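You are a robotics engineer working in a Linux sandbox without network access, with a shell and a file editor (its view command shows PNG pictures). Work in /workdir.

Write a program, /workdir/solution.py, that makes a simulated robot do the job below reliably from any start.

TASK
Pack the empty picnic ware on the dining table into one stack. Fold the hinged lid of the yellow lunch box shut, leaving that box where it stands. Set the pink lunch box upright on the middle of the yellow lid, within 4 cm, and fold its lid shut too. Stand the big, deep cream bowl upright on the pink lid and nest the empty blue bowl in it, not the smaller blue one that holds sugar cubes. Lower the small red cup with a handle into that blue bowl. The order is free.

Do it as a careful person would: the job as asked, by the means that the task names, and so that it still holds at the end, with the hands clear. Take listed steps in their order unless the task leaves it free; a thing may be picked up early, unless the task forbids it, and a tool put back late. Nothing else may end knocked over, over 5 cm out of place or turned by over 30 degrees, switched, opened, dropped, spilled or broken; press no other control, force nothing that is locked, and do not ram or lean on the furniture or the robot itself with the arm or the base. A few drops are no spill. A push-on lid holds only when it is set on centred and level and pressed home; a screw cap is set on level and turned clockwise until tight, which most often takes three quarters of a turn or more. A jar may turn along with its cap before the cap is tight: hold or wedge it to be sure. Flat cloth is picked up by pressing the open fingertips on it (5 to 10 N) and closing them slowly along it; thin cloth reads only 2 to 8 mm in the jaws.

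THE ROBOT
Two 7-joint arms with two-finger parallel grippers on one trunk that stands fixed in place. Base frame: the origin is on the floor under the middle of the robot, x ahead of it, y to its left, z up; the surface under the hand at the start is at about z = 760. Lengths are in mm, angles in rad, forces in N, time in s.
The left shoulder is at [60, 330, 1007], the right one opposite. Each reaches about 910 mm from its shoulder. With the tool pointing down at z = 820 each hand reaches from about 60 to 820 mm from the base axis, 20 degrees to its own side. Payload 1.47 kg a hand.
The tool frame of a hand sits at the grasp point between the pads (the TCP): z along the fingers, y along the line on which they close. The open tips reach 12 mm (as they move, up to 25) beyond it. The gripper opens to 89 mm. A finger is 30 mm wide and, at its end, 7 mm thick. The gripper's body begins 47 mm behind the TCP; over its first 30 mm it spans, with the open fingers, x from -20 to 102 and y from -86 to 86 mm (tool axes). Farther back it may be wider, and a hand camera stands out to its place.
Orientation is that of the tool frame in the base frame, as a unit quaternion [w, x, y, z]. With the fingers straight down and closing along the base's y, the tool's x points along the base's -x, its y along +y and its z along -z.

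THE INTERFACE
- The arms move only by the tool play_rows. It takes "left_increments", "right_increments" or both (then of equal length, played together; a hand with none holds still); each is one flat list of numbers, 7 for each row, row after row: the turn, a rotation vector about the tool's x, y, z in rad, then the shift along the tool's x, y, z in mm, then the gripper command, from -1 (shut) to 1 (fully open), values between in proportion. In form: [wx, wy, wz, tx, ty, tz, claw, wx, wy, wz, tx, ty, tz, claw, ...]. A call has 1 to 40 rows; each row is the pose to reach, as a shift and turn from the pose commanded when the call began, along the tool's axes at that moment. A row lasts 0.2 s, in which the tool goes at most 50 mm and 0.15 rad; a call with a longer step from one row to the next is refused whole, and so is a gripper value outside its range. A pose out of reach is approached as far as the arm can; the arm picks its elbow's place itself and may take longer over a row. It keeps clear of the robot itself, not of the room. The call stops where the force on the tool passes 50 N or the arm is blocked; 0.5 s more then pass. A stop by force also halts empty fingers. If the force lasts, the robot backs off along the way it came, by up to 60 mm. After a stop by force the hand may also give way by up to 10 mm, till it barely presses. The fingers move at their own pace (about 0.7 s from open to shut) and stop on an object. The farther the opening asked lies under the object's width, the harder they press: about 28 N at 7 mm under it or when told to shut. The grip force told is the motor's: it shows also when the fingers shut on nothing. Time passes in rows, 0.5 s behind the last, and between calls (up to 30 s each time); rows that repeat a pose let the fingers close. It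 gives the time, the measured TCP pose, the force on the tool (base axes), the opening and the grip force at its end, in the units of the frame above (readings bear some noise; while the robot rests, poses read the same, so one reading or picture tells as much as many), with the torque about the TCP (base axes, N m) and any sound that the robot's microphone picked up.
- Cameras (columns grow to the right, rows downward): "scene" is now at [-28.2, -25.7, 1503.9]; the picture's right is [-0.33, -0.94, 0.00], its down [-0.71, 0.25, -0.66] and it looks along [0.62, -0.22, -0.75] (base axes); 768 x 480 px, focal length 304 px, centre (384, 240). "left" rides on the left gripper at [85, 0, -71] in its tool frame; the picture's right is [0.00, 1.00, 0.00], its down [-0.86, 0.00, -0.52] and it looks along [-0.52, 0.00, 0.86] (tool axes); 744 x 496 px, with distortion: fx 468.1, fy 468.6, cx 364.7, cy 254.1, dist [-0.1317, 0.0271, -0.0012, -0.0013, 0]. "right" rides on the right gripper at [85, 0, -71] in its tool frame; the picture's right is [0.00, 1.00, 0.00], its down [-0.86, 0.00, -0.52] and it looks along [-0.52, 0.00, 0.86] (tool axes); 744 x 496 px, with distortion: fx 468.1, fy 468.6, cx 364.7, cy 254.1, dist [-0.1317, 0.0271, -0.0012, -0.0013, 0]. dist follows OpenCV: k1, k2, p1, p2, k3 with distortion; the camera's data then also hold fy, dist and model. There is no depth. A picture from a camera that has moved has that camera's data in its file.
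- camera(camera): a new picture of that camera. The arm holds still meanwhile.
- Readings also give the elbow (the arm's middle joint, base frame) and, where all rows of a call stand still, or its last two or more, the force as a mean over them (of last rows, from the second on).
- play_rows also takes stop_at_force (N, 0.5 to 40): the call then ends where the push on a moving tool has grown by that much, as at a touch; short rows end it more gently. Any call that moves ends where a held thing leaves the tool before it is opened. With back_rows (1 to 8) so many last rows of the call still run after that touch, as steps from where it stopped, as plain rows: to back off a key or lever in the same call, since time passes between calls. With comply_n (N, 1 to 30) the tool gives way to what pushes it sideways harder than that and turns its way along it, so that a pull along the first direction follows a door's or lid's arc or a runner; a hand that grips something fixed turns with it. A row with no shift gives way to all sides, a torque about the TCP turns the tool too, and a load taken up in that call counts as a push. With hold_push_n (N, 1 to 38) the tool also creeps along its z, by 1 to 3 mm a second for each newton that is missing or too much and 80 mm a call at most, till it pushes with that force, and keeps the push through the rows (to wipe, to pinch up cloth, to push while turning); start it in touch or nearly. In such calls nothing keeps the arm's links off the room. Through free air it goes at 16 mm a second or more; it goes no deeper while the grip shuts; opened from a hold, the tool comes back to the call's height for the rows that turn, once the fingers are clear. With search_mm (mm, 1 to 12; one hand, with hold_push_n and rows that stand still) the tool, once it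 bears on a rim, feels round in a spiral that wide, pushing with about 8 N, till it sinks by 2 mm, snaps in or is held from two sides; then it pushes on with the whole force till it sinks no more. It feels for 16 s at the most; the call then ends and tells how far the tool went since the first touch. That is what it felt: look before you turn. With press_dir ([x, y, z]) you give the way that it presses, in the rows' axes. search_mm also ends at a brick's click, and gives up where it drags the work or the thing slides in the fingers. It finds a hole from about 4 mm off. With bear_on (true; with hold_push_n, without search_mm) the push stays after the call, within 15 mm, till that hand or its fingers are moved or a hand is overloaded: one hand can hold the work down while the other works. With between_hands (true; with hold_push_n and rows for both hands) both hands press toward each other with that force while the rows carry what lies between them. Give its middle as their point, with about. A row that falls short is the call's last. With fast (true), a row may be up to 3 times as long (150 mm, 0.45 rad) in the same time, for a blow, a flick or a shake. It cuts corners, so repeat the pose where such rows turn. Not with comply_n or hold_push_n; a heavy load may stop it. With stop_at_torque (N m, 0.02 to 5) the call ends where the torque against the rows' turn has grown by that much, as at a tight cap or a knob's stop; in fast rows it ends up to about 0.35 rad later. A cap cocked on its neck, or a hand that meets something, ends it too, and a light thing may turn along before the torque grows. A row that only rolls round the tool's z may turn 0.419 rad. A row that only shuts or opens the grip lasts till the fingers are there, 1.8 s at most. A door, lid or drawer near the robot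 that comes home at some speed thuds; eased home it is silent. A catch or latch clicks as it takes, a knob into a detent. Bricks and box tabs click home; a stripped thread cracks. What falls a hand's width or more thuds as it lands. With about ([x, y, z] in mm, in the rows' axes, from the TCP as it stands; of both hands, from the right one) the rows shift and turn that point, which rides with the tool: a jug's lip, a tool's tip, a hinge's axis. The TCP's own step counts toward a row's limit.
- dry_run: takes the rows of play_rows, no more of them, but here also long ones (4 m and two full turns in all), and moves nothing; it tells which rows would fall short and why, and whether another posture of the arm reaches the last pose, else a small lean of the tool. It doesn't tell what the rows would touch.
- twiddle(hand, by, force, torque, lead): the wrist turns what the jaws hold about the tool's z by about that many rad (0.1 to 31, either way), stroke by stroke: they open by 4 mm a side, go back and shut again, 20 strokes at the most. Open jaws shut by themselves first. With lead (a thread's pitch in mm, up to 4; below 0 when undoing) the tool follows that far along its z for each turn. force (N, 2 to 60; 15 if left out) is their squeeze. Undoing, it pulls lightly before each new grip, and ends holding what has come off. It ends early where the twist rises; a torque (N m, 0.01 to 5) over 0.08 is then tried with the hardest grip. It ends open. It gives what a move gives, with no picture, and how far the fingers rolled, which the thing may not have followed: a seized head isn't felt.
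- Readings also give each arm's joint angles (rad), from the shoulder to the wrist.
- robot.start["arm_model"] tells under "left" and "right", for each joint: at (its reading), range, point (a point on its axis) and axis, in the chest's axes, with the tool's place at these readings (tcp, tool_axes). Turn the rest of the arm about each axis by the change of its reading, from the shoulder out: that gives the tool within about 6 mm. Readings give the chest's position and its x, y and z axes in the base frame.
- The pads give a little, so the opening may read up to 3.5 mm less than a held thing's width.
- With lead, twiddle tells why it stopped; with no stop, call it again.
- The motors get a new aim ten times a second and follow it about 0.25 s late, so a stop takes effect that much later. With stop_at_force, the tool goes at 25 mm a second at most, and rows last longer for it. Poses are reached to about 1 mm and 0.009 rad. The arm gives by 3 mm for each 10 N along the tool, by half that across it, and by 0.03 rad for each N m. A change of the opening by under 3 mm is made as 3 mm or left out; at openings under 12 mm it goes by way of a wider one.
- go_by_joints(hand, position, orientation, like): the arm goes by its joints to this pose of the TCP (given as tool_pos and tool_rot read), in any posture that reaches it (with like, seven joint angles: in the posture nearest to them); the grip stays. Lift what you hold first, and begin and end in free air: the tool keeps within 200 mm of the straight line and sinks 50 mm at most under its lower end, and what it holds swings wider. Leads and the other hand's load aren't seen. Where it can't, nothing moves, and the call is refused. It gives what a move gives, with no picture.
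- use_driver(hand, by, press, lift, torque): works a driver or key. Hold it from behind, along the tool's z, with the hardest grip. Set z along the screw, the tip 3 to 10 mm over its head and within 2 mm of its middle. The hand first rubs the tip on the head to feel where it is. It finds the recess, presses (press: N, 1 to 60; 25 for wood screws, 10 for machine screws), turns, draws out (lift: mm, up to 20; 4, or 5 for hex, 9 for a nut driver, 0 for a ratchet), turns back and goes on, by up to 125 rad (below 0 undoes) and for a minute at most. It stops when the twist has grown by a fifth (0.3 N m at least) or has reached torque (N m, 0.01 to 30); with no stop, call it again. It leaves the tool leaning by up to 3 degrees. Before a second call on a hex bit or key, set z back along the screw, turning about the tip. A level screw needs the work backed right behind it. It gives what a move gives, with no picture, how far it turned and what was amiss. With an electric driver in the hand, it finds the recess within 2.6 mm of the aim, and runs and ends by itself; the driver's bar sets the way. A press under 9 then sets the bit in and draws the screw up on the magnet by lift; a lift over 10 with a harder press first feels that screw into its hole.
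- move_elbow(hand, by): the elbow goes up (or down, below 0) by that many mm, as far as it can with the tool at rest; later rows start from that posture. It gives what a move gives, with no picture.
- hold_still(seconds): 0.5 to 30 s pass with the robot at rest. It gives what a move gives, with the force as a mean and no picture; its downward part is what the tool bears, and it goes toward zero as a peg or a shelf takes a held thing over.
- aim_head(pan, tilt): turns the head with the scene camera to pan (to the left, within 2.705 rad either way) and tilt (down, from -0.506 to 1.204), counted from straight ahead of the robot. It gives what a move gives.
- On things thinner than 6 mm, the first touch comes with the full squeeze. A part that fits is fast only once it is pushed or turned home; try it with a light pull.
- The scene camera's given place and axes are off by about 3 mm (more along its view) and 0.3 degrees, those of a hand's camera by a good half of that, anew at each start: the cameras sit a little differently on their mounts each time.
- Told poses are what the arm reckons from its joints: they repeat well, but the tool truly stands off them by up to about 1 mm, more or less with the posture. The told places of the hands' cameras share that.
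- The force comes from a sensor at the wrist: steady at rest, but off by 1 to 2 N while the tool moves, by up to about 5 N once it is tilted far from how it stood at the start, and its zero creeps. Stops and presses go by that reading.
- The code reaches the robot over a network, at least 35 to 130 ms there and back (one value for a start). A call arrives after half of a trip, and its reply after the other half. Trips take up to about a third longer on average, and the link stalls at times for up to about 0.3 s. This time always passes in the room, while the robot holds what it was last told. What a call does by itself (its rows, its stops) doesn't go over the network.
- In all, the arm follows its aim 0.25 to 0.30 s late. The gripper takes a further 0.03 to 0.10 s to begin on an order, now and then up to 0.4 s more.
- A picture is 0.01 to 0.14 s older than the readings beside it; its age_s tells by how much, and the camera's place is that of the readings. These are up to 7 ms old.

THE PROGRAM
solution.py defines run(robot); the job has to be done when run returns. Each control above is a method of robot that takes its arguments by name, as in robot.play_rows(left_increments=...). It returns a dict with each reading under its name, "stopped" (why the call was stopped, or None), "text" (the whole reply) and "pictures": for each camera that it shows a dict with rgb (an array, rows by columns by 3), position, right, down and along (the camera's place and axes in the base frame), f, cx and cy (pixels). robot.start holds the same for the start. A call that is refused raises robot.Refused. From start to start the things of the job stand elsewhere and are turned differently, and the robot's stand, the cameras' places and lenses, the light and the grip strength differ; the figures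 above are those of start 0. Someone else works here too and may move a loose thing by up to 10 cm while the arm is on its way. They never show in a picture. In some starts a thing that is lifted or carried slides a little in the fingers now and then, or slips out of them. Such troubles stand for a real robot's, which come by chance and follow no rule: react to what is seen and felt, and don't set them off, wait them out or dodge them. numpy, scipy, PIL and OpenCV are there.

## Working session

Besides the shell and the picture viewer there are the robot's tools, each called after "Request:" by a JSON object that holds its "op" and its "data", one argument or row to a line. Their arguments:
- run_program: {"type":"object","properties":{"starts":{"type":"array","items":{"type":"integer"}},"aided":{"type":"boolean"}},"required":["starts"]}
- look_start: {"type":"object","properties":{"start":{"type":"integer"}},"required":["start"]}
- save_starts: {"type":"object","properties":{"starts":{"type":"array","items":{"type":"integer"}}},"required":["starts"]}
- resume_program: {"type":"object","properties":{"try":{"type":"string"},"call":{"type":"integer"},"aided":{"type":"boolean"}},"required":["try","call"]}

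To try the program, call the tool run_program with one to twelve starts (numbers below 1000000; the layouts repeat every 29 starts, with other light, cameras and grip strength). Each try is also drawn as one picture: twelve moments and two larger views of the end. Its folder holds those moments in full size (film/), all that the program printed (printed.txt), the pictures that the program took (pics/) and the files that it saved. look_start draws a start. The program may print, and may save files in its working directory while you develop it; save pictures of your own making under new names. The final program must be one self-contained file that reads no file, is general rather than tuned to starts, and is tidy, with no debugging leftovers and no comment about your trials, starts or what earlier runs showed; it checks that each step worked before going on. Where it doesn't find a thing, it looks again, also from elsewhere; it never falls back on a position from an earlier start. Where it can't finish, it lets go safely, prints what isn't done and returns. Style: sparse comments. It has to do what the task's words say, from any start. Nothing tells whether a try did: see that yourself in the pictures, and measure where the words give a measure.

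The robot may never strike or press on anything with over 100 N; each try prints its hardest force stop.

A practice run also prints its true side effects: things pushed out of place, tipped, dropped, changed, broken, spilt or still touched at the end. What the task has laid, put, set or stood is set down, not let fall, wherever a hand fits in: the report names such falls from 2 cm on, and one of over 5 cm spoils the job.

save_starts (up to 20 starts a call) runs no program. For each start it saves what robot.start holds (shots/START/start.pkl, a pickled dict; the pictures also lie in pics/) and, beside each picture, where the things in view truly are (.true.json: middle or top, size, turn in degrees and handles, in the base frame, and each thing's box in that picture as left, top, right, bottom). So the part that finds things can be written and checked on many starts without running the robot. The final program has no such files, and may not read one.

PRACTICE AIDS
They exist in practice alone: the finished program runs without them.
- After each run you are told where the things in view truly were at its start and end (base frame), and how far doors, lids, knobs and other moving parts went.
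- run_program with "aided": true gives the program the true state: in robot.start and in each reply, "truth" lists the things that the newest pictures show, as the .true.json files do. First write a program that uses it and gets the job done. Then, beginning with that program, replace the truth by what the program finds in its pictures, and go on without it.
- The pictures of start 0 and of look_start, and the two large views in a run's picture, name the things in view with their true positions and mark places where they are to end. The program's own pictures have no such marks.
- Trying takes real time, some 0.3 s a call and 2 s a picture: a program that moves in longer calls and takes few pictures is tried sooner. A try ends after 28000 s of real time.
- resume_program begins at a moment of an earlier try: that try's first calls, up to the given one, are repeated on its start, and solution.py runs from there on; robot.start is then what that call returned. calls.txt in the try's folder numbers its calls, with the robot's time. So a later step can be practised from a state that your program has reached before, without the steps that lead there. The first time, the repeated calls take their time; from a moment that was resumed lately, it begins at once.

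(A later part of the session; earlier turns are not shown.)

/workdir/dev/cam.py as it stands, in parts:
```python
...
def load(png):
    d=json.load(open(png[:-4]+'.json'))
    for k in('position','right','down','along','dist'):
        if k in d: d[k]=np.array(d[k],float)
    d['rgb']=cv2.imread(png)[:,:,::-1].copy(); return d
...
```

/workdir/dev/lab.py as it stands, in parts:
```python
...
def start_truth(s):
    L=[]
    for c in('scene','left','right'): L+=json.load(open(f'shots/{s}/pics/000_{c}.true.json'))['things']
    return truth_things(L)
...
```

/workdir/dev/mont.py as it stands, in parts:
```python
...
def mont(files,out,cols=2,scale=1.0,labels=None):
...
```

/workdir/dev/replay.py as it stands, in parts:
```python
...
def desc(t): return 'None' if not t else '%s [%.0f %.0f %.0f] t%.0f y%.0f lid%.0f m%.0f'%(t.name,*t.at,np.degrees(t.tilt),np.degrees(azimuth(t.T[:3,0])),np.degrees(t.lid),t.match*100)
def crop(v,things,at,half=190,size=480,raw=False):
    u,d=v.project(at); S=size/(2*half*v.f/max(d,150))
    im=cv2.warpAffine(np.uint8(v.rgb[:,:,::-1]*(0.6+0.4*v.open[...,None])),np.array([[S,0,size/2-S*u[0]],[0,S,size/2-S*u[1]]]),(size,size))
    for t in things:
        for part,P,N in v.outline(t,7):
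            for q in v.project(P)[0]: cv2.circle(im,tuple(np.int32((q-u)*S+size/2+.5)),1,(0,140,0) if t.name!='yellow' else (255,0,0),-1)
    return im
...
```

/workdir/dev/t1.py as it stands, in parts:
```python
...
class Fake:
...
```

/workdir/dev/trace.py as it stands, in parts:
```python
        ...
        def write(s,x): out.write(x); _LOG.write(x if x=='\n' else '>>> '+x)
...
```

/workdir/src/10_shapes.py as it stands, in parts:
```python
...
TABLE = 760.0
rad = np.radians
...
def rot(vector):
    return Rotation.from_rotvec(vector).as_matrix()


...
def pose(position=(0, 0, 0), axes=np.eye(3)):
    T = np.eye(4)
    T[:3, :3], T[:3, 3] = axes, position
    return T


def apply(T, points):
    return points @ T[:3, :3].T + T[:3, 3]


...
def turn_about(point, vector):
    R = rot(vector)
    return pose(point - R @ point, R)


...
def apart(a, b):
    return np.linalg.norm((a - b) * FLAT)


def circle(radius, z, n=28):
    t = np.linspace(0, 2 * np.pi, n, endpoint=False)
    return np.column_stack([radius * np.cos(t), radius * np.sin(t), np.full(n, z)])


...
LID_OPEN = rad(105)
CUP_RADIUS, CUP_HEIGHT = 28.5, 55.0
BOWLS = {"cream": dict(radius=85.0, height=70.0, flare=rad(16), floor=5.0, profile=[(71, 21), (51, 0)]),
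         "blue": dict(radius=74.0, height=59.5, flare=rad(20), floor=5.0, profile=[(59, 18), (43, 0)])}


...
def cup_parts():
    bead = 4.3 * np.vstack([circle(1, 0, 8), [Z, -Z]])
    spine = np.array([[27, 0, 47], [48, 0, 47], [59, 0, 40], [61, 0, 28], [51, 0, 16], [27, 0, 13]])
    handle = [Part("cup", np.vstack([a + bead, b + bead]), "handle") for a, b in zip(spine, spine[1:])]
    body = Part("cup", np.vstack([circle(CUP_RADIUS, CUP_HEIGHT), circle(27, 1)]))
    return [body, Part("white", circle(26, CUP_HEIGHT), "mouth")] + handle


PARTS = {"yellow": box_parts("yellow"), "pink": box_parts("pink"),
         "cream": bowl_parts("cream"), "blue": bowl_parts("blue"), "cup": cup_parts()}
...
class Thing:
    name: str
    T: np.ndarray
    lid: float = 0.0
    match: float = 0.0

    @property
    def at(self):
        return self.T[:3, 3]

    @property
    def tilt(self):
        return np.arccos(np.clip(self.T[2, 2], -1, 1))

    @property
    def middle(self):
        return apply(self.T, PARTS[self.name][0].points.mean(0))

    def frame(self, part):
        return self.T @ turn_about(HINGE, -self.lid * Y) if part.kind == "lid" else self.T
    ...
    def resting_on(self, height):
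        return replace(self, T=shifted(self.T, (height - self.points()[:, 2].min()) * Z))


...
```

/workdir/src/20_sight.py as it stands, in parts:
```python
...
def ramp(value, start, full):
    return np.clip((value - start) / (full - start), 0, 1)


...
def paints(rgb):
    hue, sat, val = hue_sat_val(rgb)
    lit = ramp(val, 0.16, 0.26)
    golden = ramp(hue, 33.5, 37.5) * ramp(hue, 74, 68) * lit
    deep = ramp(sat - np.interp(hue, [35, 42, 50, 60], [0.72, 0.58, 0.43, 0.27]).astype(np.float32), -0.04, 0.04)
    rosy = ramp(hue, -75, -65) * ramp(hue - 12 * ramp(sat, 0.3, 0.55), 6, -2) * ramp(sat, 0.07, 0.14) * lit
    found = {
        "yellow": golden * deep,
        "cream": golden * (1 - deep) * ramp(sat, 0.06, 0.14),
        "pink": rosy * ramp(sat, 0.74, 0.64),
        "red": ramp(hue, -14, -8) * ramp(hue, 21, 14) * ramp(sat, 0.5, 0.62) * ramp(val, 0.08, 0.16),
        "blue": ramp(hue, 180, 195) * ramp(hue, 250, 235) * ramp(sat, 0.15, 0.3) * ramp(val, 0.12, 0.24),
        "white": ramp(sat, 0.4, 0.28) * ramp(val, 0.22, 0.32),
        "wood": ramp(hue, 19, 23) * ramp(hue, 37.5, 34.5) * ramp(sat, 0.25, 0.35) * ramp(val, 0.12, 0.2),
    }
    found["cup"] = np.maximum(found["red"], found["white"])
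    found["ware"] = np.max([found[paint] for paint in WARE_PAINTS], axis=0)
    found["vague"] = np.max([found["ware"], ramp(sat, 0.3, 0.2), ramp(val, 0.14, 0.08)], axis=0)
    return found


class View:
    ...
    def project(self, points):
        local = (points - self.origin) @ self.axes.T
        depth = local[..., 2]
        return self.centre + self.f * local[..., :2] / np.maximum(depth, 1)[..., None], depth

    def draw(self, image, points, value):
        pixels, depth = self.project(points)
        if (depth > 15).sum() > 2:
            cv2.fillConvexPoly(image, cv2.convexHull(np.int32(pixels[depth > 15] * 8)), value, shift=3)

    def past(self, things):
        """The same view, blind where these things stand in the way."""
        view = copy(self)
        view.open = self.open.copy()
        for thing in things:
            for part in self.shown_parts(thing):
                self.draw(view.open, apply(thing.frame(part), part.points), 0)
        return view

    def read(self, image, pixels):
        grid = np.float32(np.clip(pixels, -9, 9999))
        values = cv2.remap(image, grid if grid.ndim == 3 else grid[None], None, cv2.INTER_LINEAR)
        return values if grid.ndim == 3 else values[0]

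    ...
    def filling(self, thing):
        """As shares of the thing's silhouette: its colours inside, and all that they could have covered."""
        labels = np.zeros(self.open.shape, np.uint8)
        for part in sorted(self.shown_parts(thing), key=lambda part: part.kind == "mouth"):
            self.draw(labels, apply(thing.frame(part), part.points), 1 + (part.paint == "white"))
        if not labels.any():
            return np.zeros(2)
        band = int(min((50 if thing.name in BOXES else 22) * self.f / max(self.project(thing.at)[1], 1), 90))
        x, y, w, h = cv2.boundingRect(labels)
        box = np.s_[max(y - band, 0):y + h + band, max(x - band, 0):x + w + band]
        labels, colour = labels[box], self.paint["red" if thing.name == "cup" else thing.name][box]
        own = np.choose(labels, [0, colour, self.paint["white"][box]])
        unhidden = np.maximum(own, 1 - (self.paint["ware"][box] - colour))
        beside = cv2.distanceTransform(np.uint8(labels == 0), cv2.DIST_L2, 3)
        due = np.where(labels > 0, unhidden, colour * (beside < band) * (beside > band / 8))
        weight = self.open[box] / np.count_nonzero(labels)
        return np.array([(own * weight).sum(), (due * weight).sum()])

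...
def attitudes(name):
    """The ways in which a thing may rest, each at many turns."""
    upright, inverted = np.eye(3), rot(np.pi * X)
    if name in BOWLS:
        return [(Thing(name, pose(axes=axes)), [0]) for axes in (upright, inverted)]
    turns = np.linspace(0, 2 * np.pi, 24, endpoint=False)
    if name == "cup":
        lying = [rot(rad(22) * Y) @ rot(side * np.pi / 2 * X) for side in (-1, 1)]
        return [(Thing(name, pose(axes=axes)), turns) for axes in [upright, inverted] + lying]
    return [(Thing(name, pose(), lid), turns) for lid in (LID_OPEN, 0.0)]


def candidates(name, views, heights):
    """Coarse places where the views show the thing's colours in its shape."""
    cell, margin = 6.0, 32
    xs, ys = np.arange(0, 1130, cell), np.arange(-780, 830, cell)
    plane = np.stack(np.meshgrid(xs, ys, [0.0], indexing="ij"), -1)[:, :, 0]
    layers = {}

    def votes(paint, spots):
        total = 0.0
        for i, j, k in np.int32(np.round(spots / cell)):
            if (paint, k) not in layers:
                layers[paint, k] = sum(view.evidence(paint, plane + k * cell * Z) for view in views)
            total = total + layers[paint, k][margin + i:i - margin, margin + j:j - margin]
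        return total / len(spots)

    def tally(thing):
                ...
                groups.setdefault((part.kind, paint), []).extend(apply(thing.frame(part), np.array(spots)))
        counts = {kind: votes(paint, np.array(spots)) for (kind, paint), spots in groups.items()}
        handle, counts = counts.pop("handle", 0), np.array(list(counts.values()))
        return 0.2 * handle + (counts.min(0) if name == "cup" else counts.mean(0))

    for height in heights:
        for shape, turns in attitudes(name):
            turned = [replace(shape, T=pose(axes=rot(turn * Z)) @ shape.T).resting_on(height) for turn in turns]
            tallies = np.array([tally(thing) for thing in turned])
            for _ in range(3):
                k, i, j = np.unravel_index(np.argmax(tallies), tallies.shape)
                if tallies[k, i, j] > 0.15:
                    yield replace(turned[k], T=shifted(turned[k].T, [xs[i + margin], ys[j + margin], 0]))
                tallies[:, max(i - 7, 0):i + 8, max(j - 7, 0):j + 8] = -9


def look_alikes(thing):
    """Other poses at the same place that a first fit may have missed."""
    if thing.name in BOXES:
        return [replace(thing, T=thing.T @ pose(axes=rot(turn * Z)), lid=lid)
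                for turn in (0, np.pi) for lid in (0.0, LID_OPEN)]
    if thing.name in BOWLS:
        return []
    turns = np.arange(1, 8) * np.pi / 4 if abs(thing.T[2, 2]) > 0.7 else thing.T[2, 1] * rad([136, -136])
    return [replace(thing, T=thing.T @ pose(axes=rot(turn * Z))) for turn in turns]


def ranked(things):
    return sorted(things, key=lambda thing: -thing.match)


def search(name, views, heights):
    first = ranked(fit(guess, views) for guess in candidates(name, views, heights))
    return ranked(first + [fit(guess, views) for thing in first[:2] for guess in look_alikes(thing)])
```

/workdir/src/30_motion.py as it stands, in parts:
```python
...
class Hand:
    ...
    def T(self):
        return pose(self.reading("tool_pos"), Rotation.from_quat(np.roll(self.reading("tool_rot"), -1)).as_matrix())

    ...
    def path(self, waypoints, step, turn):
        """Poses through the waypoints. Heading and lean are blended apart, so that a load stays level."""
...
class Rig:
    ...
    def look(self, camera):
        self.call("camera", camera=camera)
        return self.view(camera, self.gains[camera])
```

```bash
cd /workdir && cp -r src src_v1 && python3 - <<'E'
import re
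def sub(f,a,b):
    s=open(f).read(); assert s.count(a)==1,(f,a,s.count(a)); open(f,'w').write(s.replace(a,b))
f='src/10_shapes.py'
sub(f,"[[27, 0, 47], [48, 0, 47], [59, 0, 40], [61, 0, 28], [51, 0, 16], [27, 0, 13]]","[[27, 0, 47], [48, 0, 46], [57, 0, 40], [58, 0, 28], [51, 0, 16], [24, 0, 13]]")
sub(f,"circle(CUP_RADIUS, CUP_HEIGHT), circle(27, 1)]","circle(CUP_RADIUS, CUP_HEIGHT), circle(27, 46), circle(20, 0)]")
f='src/20_sight.py'
sub(f,'''    found = {
        "yellow"''','''    lit_by_blue = np.maximum(ramp(hue, 250, 262), ramp(hue, -8, -14)) * ramp(sat - val / 2, 0.28, 0.38)
    found = {
        "yellow"''')
sub(f,'''    found["cup"] = np.maximum(found["red"], found["white"])
''','''    found["red"] = np.maximum(found["red"], lit_by_blue * ramp(val, 0.05, 0.1))
    found["cup"] = np.maximum(found["red"], found["white"])
    found["dim"] = ramp(val, 0.26, 0.16)
''')
sub(f,'''    def past(self, things):
        """The same view, blind where these things stand in the way."""
        view = copy(self)
        view.open = self.open.copy()
        for thing in things:
''','''    def past(self, things, around=()):
        """The same view, blind where these things, or the outer walls of the bowls around, stand in the way."""
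        view = copy(self)
        view.open = self.open.copy()
        for bowl in around:
            clear = np.ones_like(self.open)
            for value, part in enumerate(PARTS[bowl.name]):
                self.draw(clear, apply(bowl.T, part.points), value)
            view.open *= clear
        for thing in things:
''')
sub(f,'''        unhidden = np.maximum(own, 1 - (self.paint["ware"][box] - colour))
''','''        unhidden = np.maximum(own, 1 - np.maximum(self.paint["ware"][box] - colour, self.paint["dim"][box]))
''')
sub(f,'''    upright, inverted = np.eye(3), rot(np.pi * X)
    if name in BOWLS:
        return [(Thing(name, pose(axes=axes)), [0]) for axes in (upright, inverted)]
    turns = np.linspace(0, 2 * np.pi, 24, endpoint=False)
    if name == "cup":
        lying = [rot(rad(22) * Y) @ rot(side * np.pi / 2 * X) for side in (-1, 1)]
        return [(Thing(name, pose(axes=axes)), turns) for axes in [upright, inverted] + lying]
''','''    if name in BOWLS:
        return [(Thing(name, pose()), [0])]
    turns = np.linspace(0, 2 * np.pi, 24, endpoint=False)
    if name == "cup":
        return [(Thing(name, pose(axes=axes)), turns) for axes in (np.eye(3), *CUP_LYING)]
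''')
sub(f,'''    turns = np.arange(1, 8) * np.pi / 4 if abs(thing.T[2, 2]) > 0.7 else thing.T[2, 1] * rad([136, -136])
    return [replace(thing, T=thing.T @ pose(axes=rot(turn * Z))) for turn in turns]
''','''    if thing.lying:
        return [replace(thing, T=thing.T @ pose(axes=rot(-np.sign(thing.T[2, 1]) * rad(140) * Z)))]
    turned = [replace(thing, T=thing.T @ pose(axes=rot(turn * Z))) for turn in np.arange(8) * np.pi / 4]
    return turned[1:] + [replace(cup, T=cup.T @ turn_about(20 * X, CUP_LEAN * Y)) for cup in turned]
''')
f='src/10_shapes.py'
sub(f,'''CUP_RADIUS, CUP_HEIGHT = 28.5, 55.0
''','''CUP_RADIUS, CUP_HEIGHT = 28.5, 55.0
CUP_LEAN = rad(17)  # propped on its handle
CUP_LYING = [rot(rad(81) * Y) @ rot(side * rad(70) * Z) for side in (-1, 1)]  # on its side, mouth toward x
''')
sub(f,'''    @property
    def middle(self):''','''    @property
    def lying(self):
        return self.tilt > rad(50)

    @property
    def middle(self):''')
E
python3 - <<'E'
import sys; sys.path.insert(0,'/workdir/dev')
import os; os.chdir('/workdir')
from t1 import *
for A in CUP_LYING:
    t=Thing('cup',pose(axes=A)).resting_on(0); print((A.T@-Z).round(2),t.at,[apply(t.T,p.points)[:,2].min().round(1) for p in PARTS['cup']], (look_alikes(t)[0].T[:3,:3].T@-Z).round(2))
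E
(python3 dev/t1.py $(seq 0 19) > /tmp/a.txt & python3 dev/t1.py $(seq 20 39) > /tmp/b.txt; wait); cat /tmp/a.txt /tmp/b.txt
```

```text
[ 0.34  0.93 -0.16] [ 0.          0.         19.65560591] [np.float64(0.0), np.float64(2.7), np.float64(6.6), np.float64(2.7), np.float64(0.5), np.float64(0.5), np.float64(0.9)] [ 0.34 -0.93 -0.16]
[ 0.34 -0.93 -0.16] [ 0.          0.         19.65560591] [np.float64(0.0), np.float64(2.7), np.float64(6.6), np.float64(2.7), np.float64(0.5), np.float64(0.5), np.float64(0.9)] [ 0.34  0.93 -0.16]
 0 | y 4 0 95/56 | p 4 0 88/50 | c 3 0 86/9 | b 6 0 93/0 | c 7 0 87/23 2.9s
 1 | y 3 -0 77/60 | p 2 0 94/66 | c 2 0 93/6 | b 3 0 97/0 | c 2 -3 87/33 3.0s
 2 | y 1 1 90/65 | p 1 1 67/30 | c 1 0 83/9 | b 1 0 90/7 | c 2 0 80/31 4.3s
 3 | y 4 -0 87/77 | p 1 -0 91/60 | c 3 0 90/21 | b 4 0 94/8 | c 5 -2 85/32 3.9s
 4 | y 1 0 91/62 | p 2 -0 92/67 | c 3 0 93/11 | b 3 0 96/0 | c 4 -1 81/23 3.1s
 5 | y 3 -0 89/73 | p 0 0 89/63 | c 3 0 87/5 | b 4 0 96/8 | c 593 -133 72/64! 2.0s
 6 | y 1 0 89/59 | p 3 0 93/48 | c 3 0 90/23 | b 3 0 95/4 | c 6 -0 84/62 2.7s
 7 | y 3 0 90/61 | p 1 0 92/61 | c 2 0 86/0 | b 3 0 87/6 | c 5 1 82/26 2.9s
 8 | y 1 0 93/53 | p 4 -0 87/61 | c 2 0 93/9 | b 1 0 90/14 | c 4 -1 73/43 3.0s
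 9 | y 1 -0 90/59 | p 1 -0 87/59 | c 1 0 90/2 | b 1 0 97/0 | c 2 -0 89/25 3.2s
10 | y 1 0 93/57 | p 4 0 86/73 | c 1 0 92/9 | b 4 0 95/0 | c 6 1 78/53 2.7s
11 | y 1 0 81/74 | p 2 0 96/90 | c 3 0 94/14 | b 3 0 95/0 | c 3 1 84/34 3.3s
12 | y 1 0 87/61 | p 1 -0 95/51 | c 1 0 94/4 | b 3 0 95/7 | c 3 1 88/40 2.8s
13 | y 2 0 91/63 | p 1 -0 88/56 | c 3 0 94/36 | b 4 0 94/0 | c 146 -55 30/28! 2.1s
14 | y 2 -0 93/55 | p 2 -0 92/38 | c 3 0 92/7 | b 5 0 97/10 | c 4 -1 82/35 3.6s
15 | y 1 0 85/65 | p 3 -0 86/63 | c 2 0 88/15 | b 1 0 94/9 | c 2 0 84/64 2.6s
16 | y 3 0 81/70 | p 4 -0 89/47 | c 4 0 86/11 | b 3 0 93/9 | c 4 1 86/53 2.9s
17 | y 2 0 94/61 | p 2 -0 92/37 | c 4 0 89/12 | b 4 0 93/0 | c 7 0 86/43 3.0s
18 | y 4 0 91/60 | p 2 0 91/62 | c 3 0 89/14 | b 4 0 96/0 | c 3 0 88/44 3.8s
19 | y 2 0 94/67 | p 1 -1 84/68 | c 1 0 85/18 | b 0 0 95/8 | c 1 -2 86/23 2.9s
20 | y 1 0 93/52 | p 1 -0 93/40 | c 1 0 93/16 | b 2 0 88/36 | c 3 1 73/26 4.4s
21 | y 2 0 84/77 | p 1 0 91/83 | c 1 0 95/21 | b 3 0 97/7 | c 4 0 88/27 3.1s
22 | y 1 0 95/54 | p 2 0 92/75 | c 1 0 94/8 | b 1 0 88/0 | c 1 -1 88/24 3.2s
23 | y 2 0 86/79 | p 1 0 96/90 | c 1 0 94/30 | b 2 0 96/0 | c 3 0 88/23 3.0s
24 | y 2 0 94/67 | p 1 1 99/67 | c 0 0 90/10 | b 2 0 96/5 | c 4 0 87/27 3.1s
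25 | y 2 0 89/78 | p 1 -0 98/64 | c 1 0 93/9 | b 2 0 92/7 | c 3 -1 84/58 2.9s
26 | y 3 -0 92/62 | p 2 -0 88/79 | c 3 0 89/14 | b 2 0 92/0 | c 2 -0 85/22 4.0s
27 | y 3 -0 94/64 | p 2 -0 91/45 | c 2 0 93/19 | b 3 0 96/6 | c 3 -2 88/43 3.9s
28 | y 2 -0 84/49 | p 3 0 90/62 | c 1 0 84/30 | b 3 0 93/8 | c 5 -0 78/42 3.8s
29 | y 1 0 93/58 | p 2 0 74/32 | c 4 0 75/21 | b 5 0 92/9 | c 4 0 86/36 4.0s
30 | y 4 -0 81/64 | p 4 0 90/78 | c 2 0 92/10 | b 3 0 94/0 | c 4 -0 88/61 3.0s
31 | y 3 -0 87/59 | p 3 0 95/49 | c 1 0 91/11 | b 0 0 93/7 | c 1 1 86/33 3.9s
32 | y 4 -0 79/73 | p 2 -0 85/59 | c 2 0 90/6 | b 4 0 92/11 | c 6 -1 85/54 2.8s
33 | y 3 0 96/62 | p 1 -0 93/64 | c 2 0 94/8 | b 1 0 96/8 | c 2 -1 74/18 2.8s
34 | y 1 0 88/79 | p 1 0 93/60 | c 1 0 91/12 | b 2 0 96/0 | c 2 0 88/50 2.8s
35 | y 5 0 90/70 | p 1 0 94/72 | c 1 0 92/0 | b 3 0 94/0 | c 3 0 84/45 2.4s
36 | y 3 -0 88/63 | p 2 0 91/65 | c 2 0 95/12 | b 2 0 90/13 | c 1 -0 82/34 2.9s
37 | y 0 0 84/63 | p 1 -0 90/50 | c 3 0 91/15 | b 2 0 92/3 | c 4 0 79/29 3.0s
38 | y 1 0 89/56 | p 1 -0 81/57 | c 2 0 87/20 | b 2 0 94/8 | c 3 0 86/33 3.8s
39 | y 2 0 92/49 | p 3 0 90/56 | c 2 0 92/10 | b 2 0 92/0 | c 4 0 76/60 2.5s
```

```bash
cd /workdir && python3 - <<'E'
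import sys; sys.path.insert(0,'dev')
from replay import *
ims=[]
for s in (5,6,15,30):
    th=start_truth(s); r=Rig(Fake(pickle.load(open(f'shots/{s}/start.pkl','rb')))); V=[r.look(c) for c in('scene','left','right')]
    F=search('cup',V,[TABLE]); b=F[0]; o=[f for f in F if apart(f.at,b.at)>30][0]
    print(s,desc(b),'|',desc(o),th['cup']['p'])
    for t in (b,o):
        vs=[v for v in V if 0<v.project(t.at)[0][0]<v.size[0] and 0<v.project(t.at)[0][1]<v.size[1]]
        ims+=[crop(v,[t],t.middle,half=110,size=300) for v in vs[:2]]
mont(ims,'view/a.png',6,1)
E
```

```text
5 cup [937 -289 780] t81 y-36 lid0 m72 | cup [938 -234 780] t81 y16 lid0 m64 [712.30003313 260.13972833 760.5       ]
6 cup [630 300 760] t0 y137 lid0 m84 | cup [948 -324 780] t81 y-29 lid0 m62 [634.90598551 297.05304797 760.5       ]
15 cup [616 247 760] t0 y-136 lid0 m84 | cup [939 -333 780] t81 y-28 lid0 m64 [618.66862775 247.19729576 760.5       ]
30 cup [575 232 760] t0 y93 lid0 m88 | cup [941 -398 780] t81 y-22 lid0 m61 [578.94881472 232.02370556 760.5       ]
```

View /workdir/view/a.png

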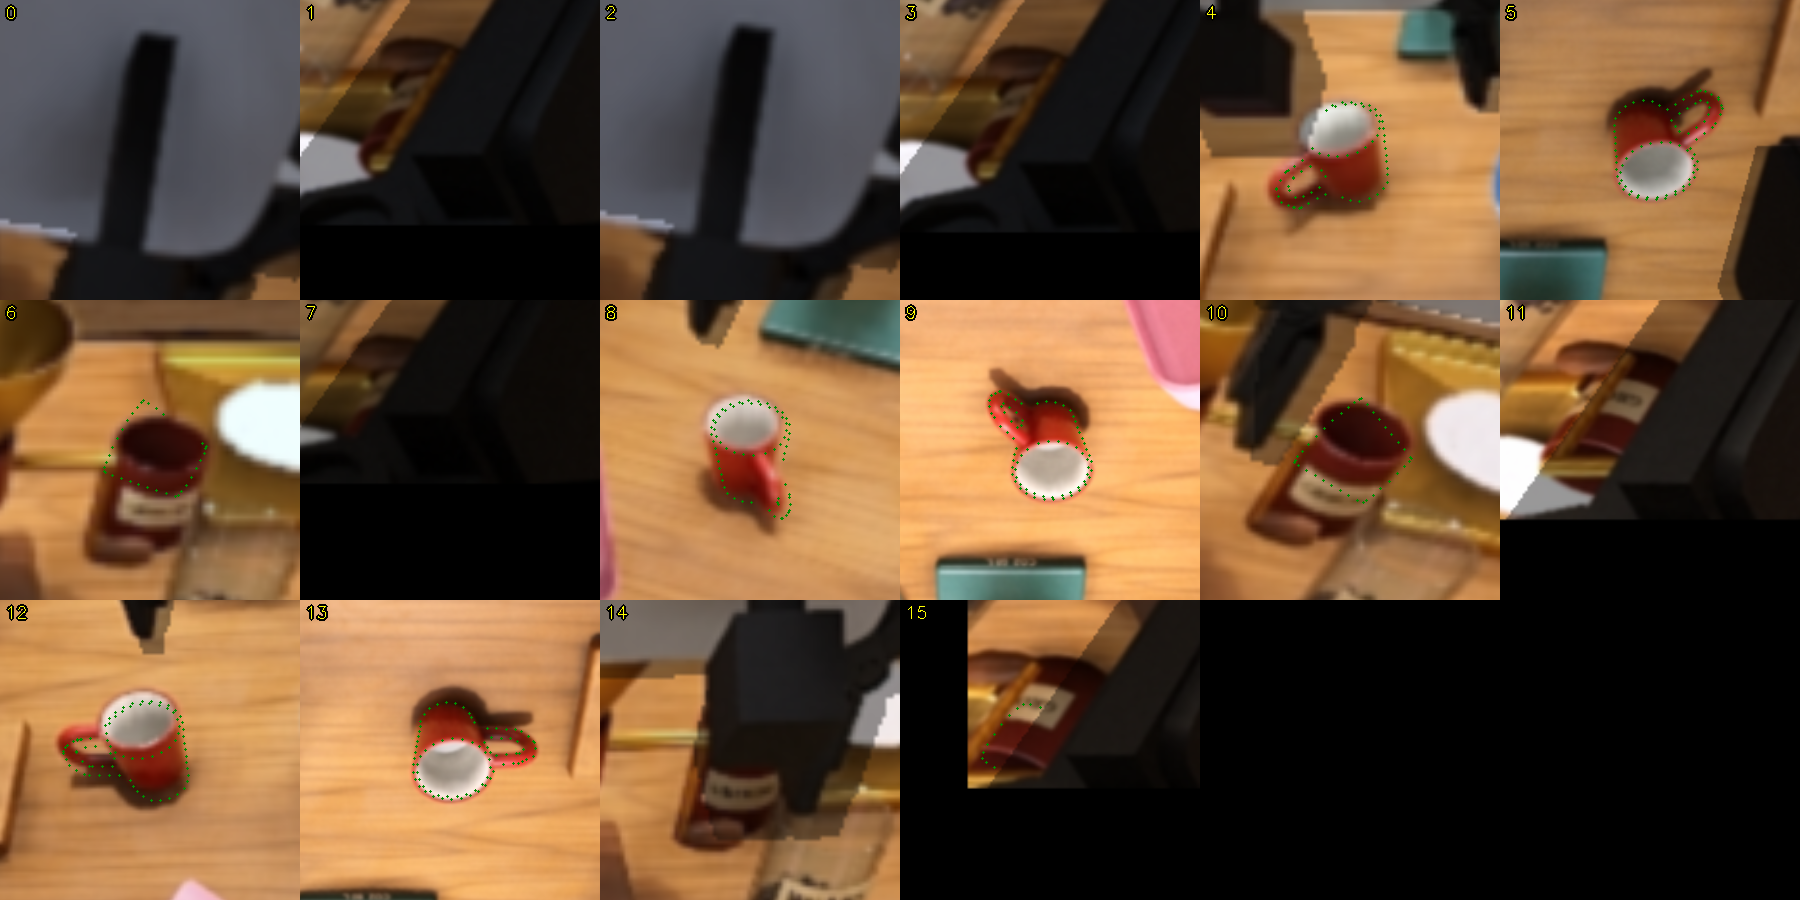

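```bash
cd /workdir && python3 - <<'E'
def sub(f,a,b):
    s=open(f).read(); assert s.count(a)==1,(f,a,s.count(a)); open(f,'w').write(s.replace(a,b))
f='src/20_sight.py'
sub(f,'''            tallies = np.array([tally(thing) for thing in turned])
            for _ in range(3):''','''            tallies = np.array([tally(thing) for thing in turned]) * in_reach
            for _ in range(3):''')
sub(f,'''    layers = {}

''','''    in_reach = np.linalg.norm(plane, axis=2)[margin:-margin, margin:-margin] < 900
    layers = {}

''')
sub(f,'''def ranked(things):
    return sorted(things, key=lambda thing: -thing.match)
''','''def ranked(things):
    return sorted(things, key=lambda thing: min(thing.tilt, 0.3) / 5 + 0.05 * thing.lying - thing.match)
''')
E
python3 dev/t1.py 5 6 13 15 30 39
```

```text
 5 | y 3 -0 89/73 | p 0 0 89/63 | c 3 0 87/5 | b 4 0 96/8 | c 5 -0 83/40 3.8s
 6 | y 1 0 89/59 | p 3 0 93/48 | c 3 0 90/12 | b 3 0 95/4 | c 6 -0 84/48 2.5s
13 | y 2 0 91/63 | p 1 -0 88/56 | c 3 0 94/9 | b 4 0 94/0 | c 104 -71 27/30! 4.3s
15 | y 1 0 85/65 | p 3 -0 86/63 | c 2 0 88/15 | b 1 0 94/9 | c 2 0 84/30 3.9s
30 | y 4 -0 81/64 | p 4 0 90/78 | c 2 0 92/10 | b 3 0 94/0 | c 4 -0 88/32 4.1s
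39 | y 2 0 92/49 | p 3 0 90/56 | c 2 0 92/10 | b 2 0 92/0 | c 4 0 76/60 2.4s
```

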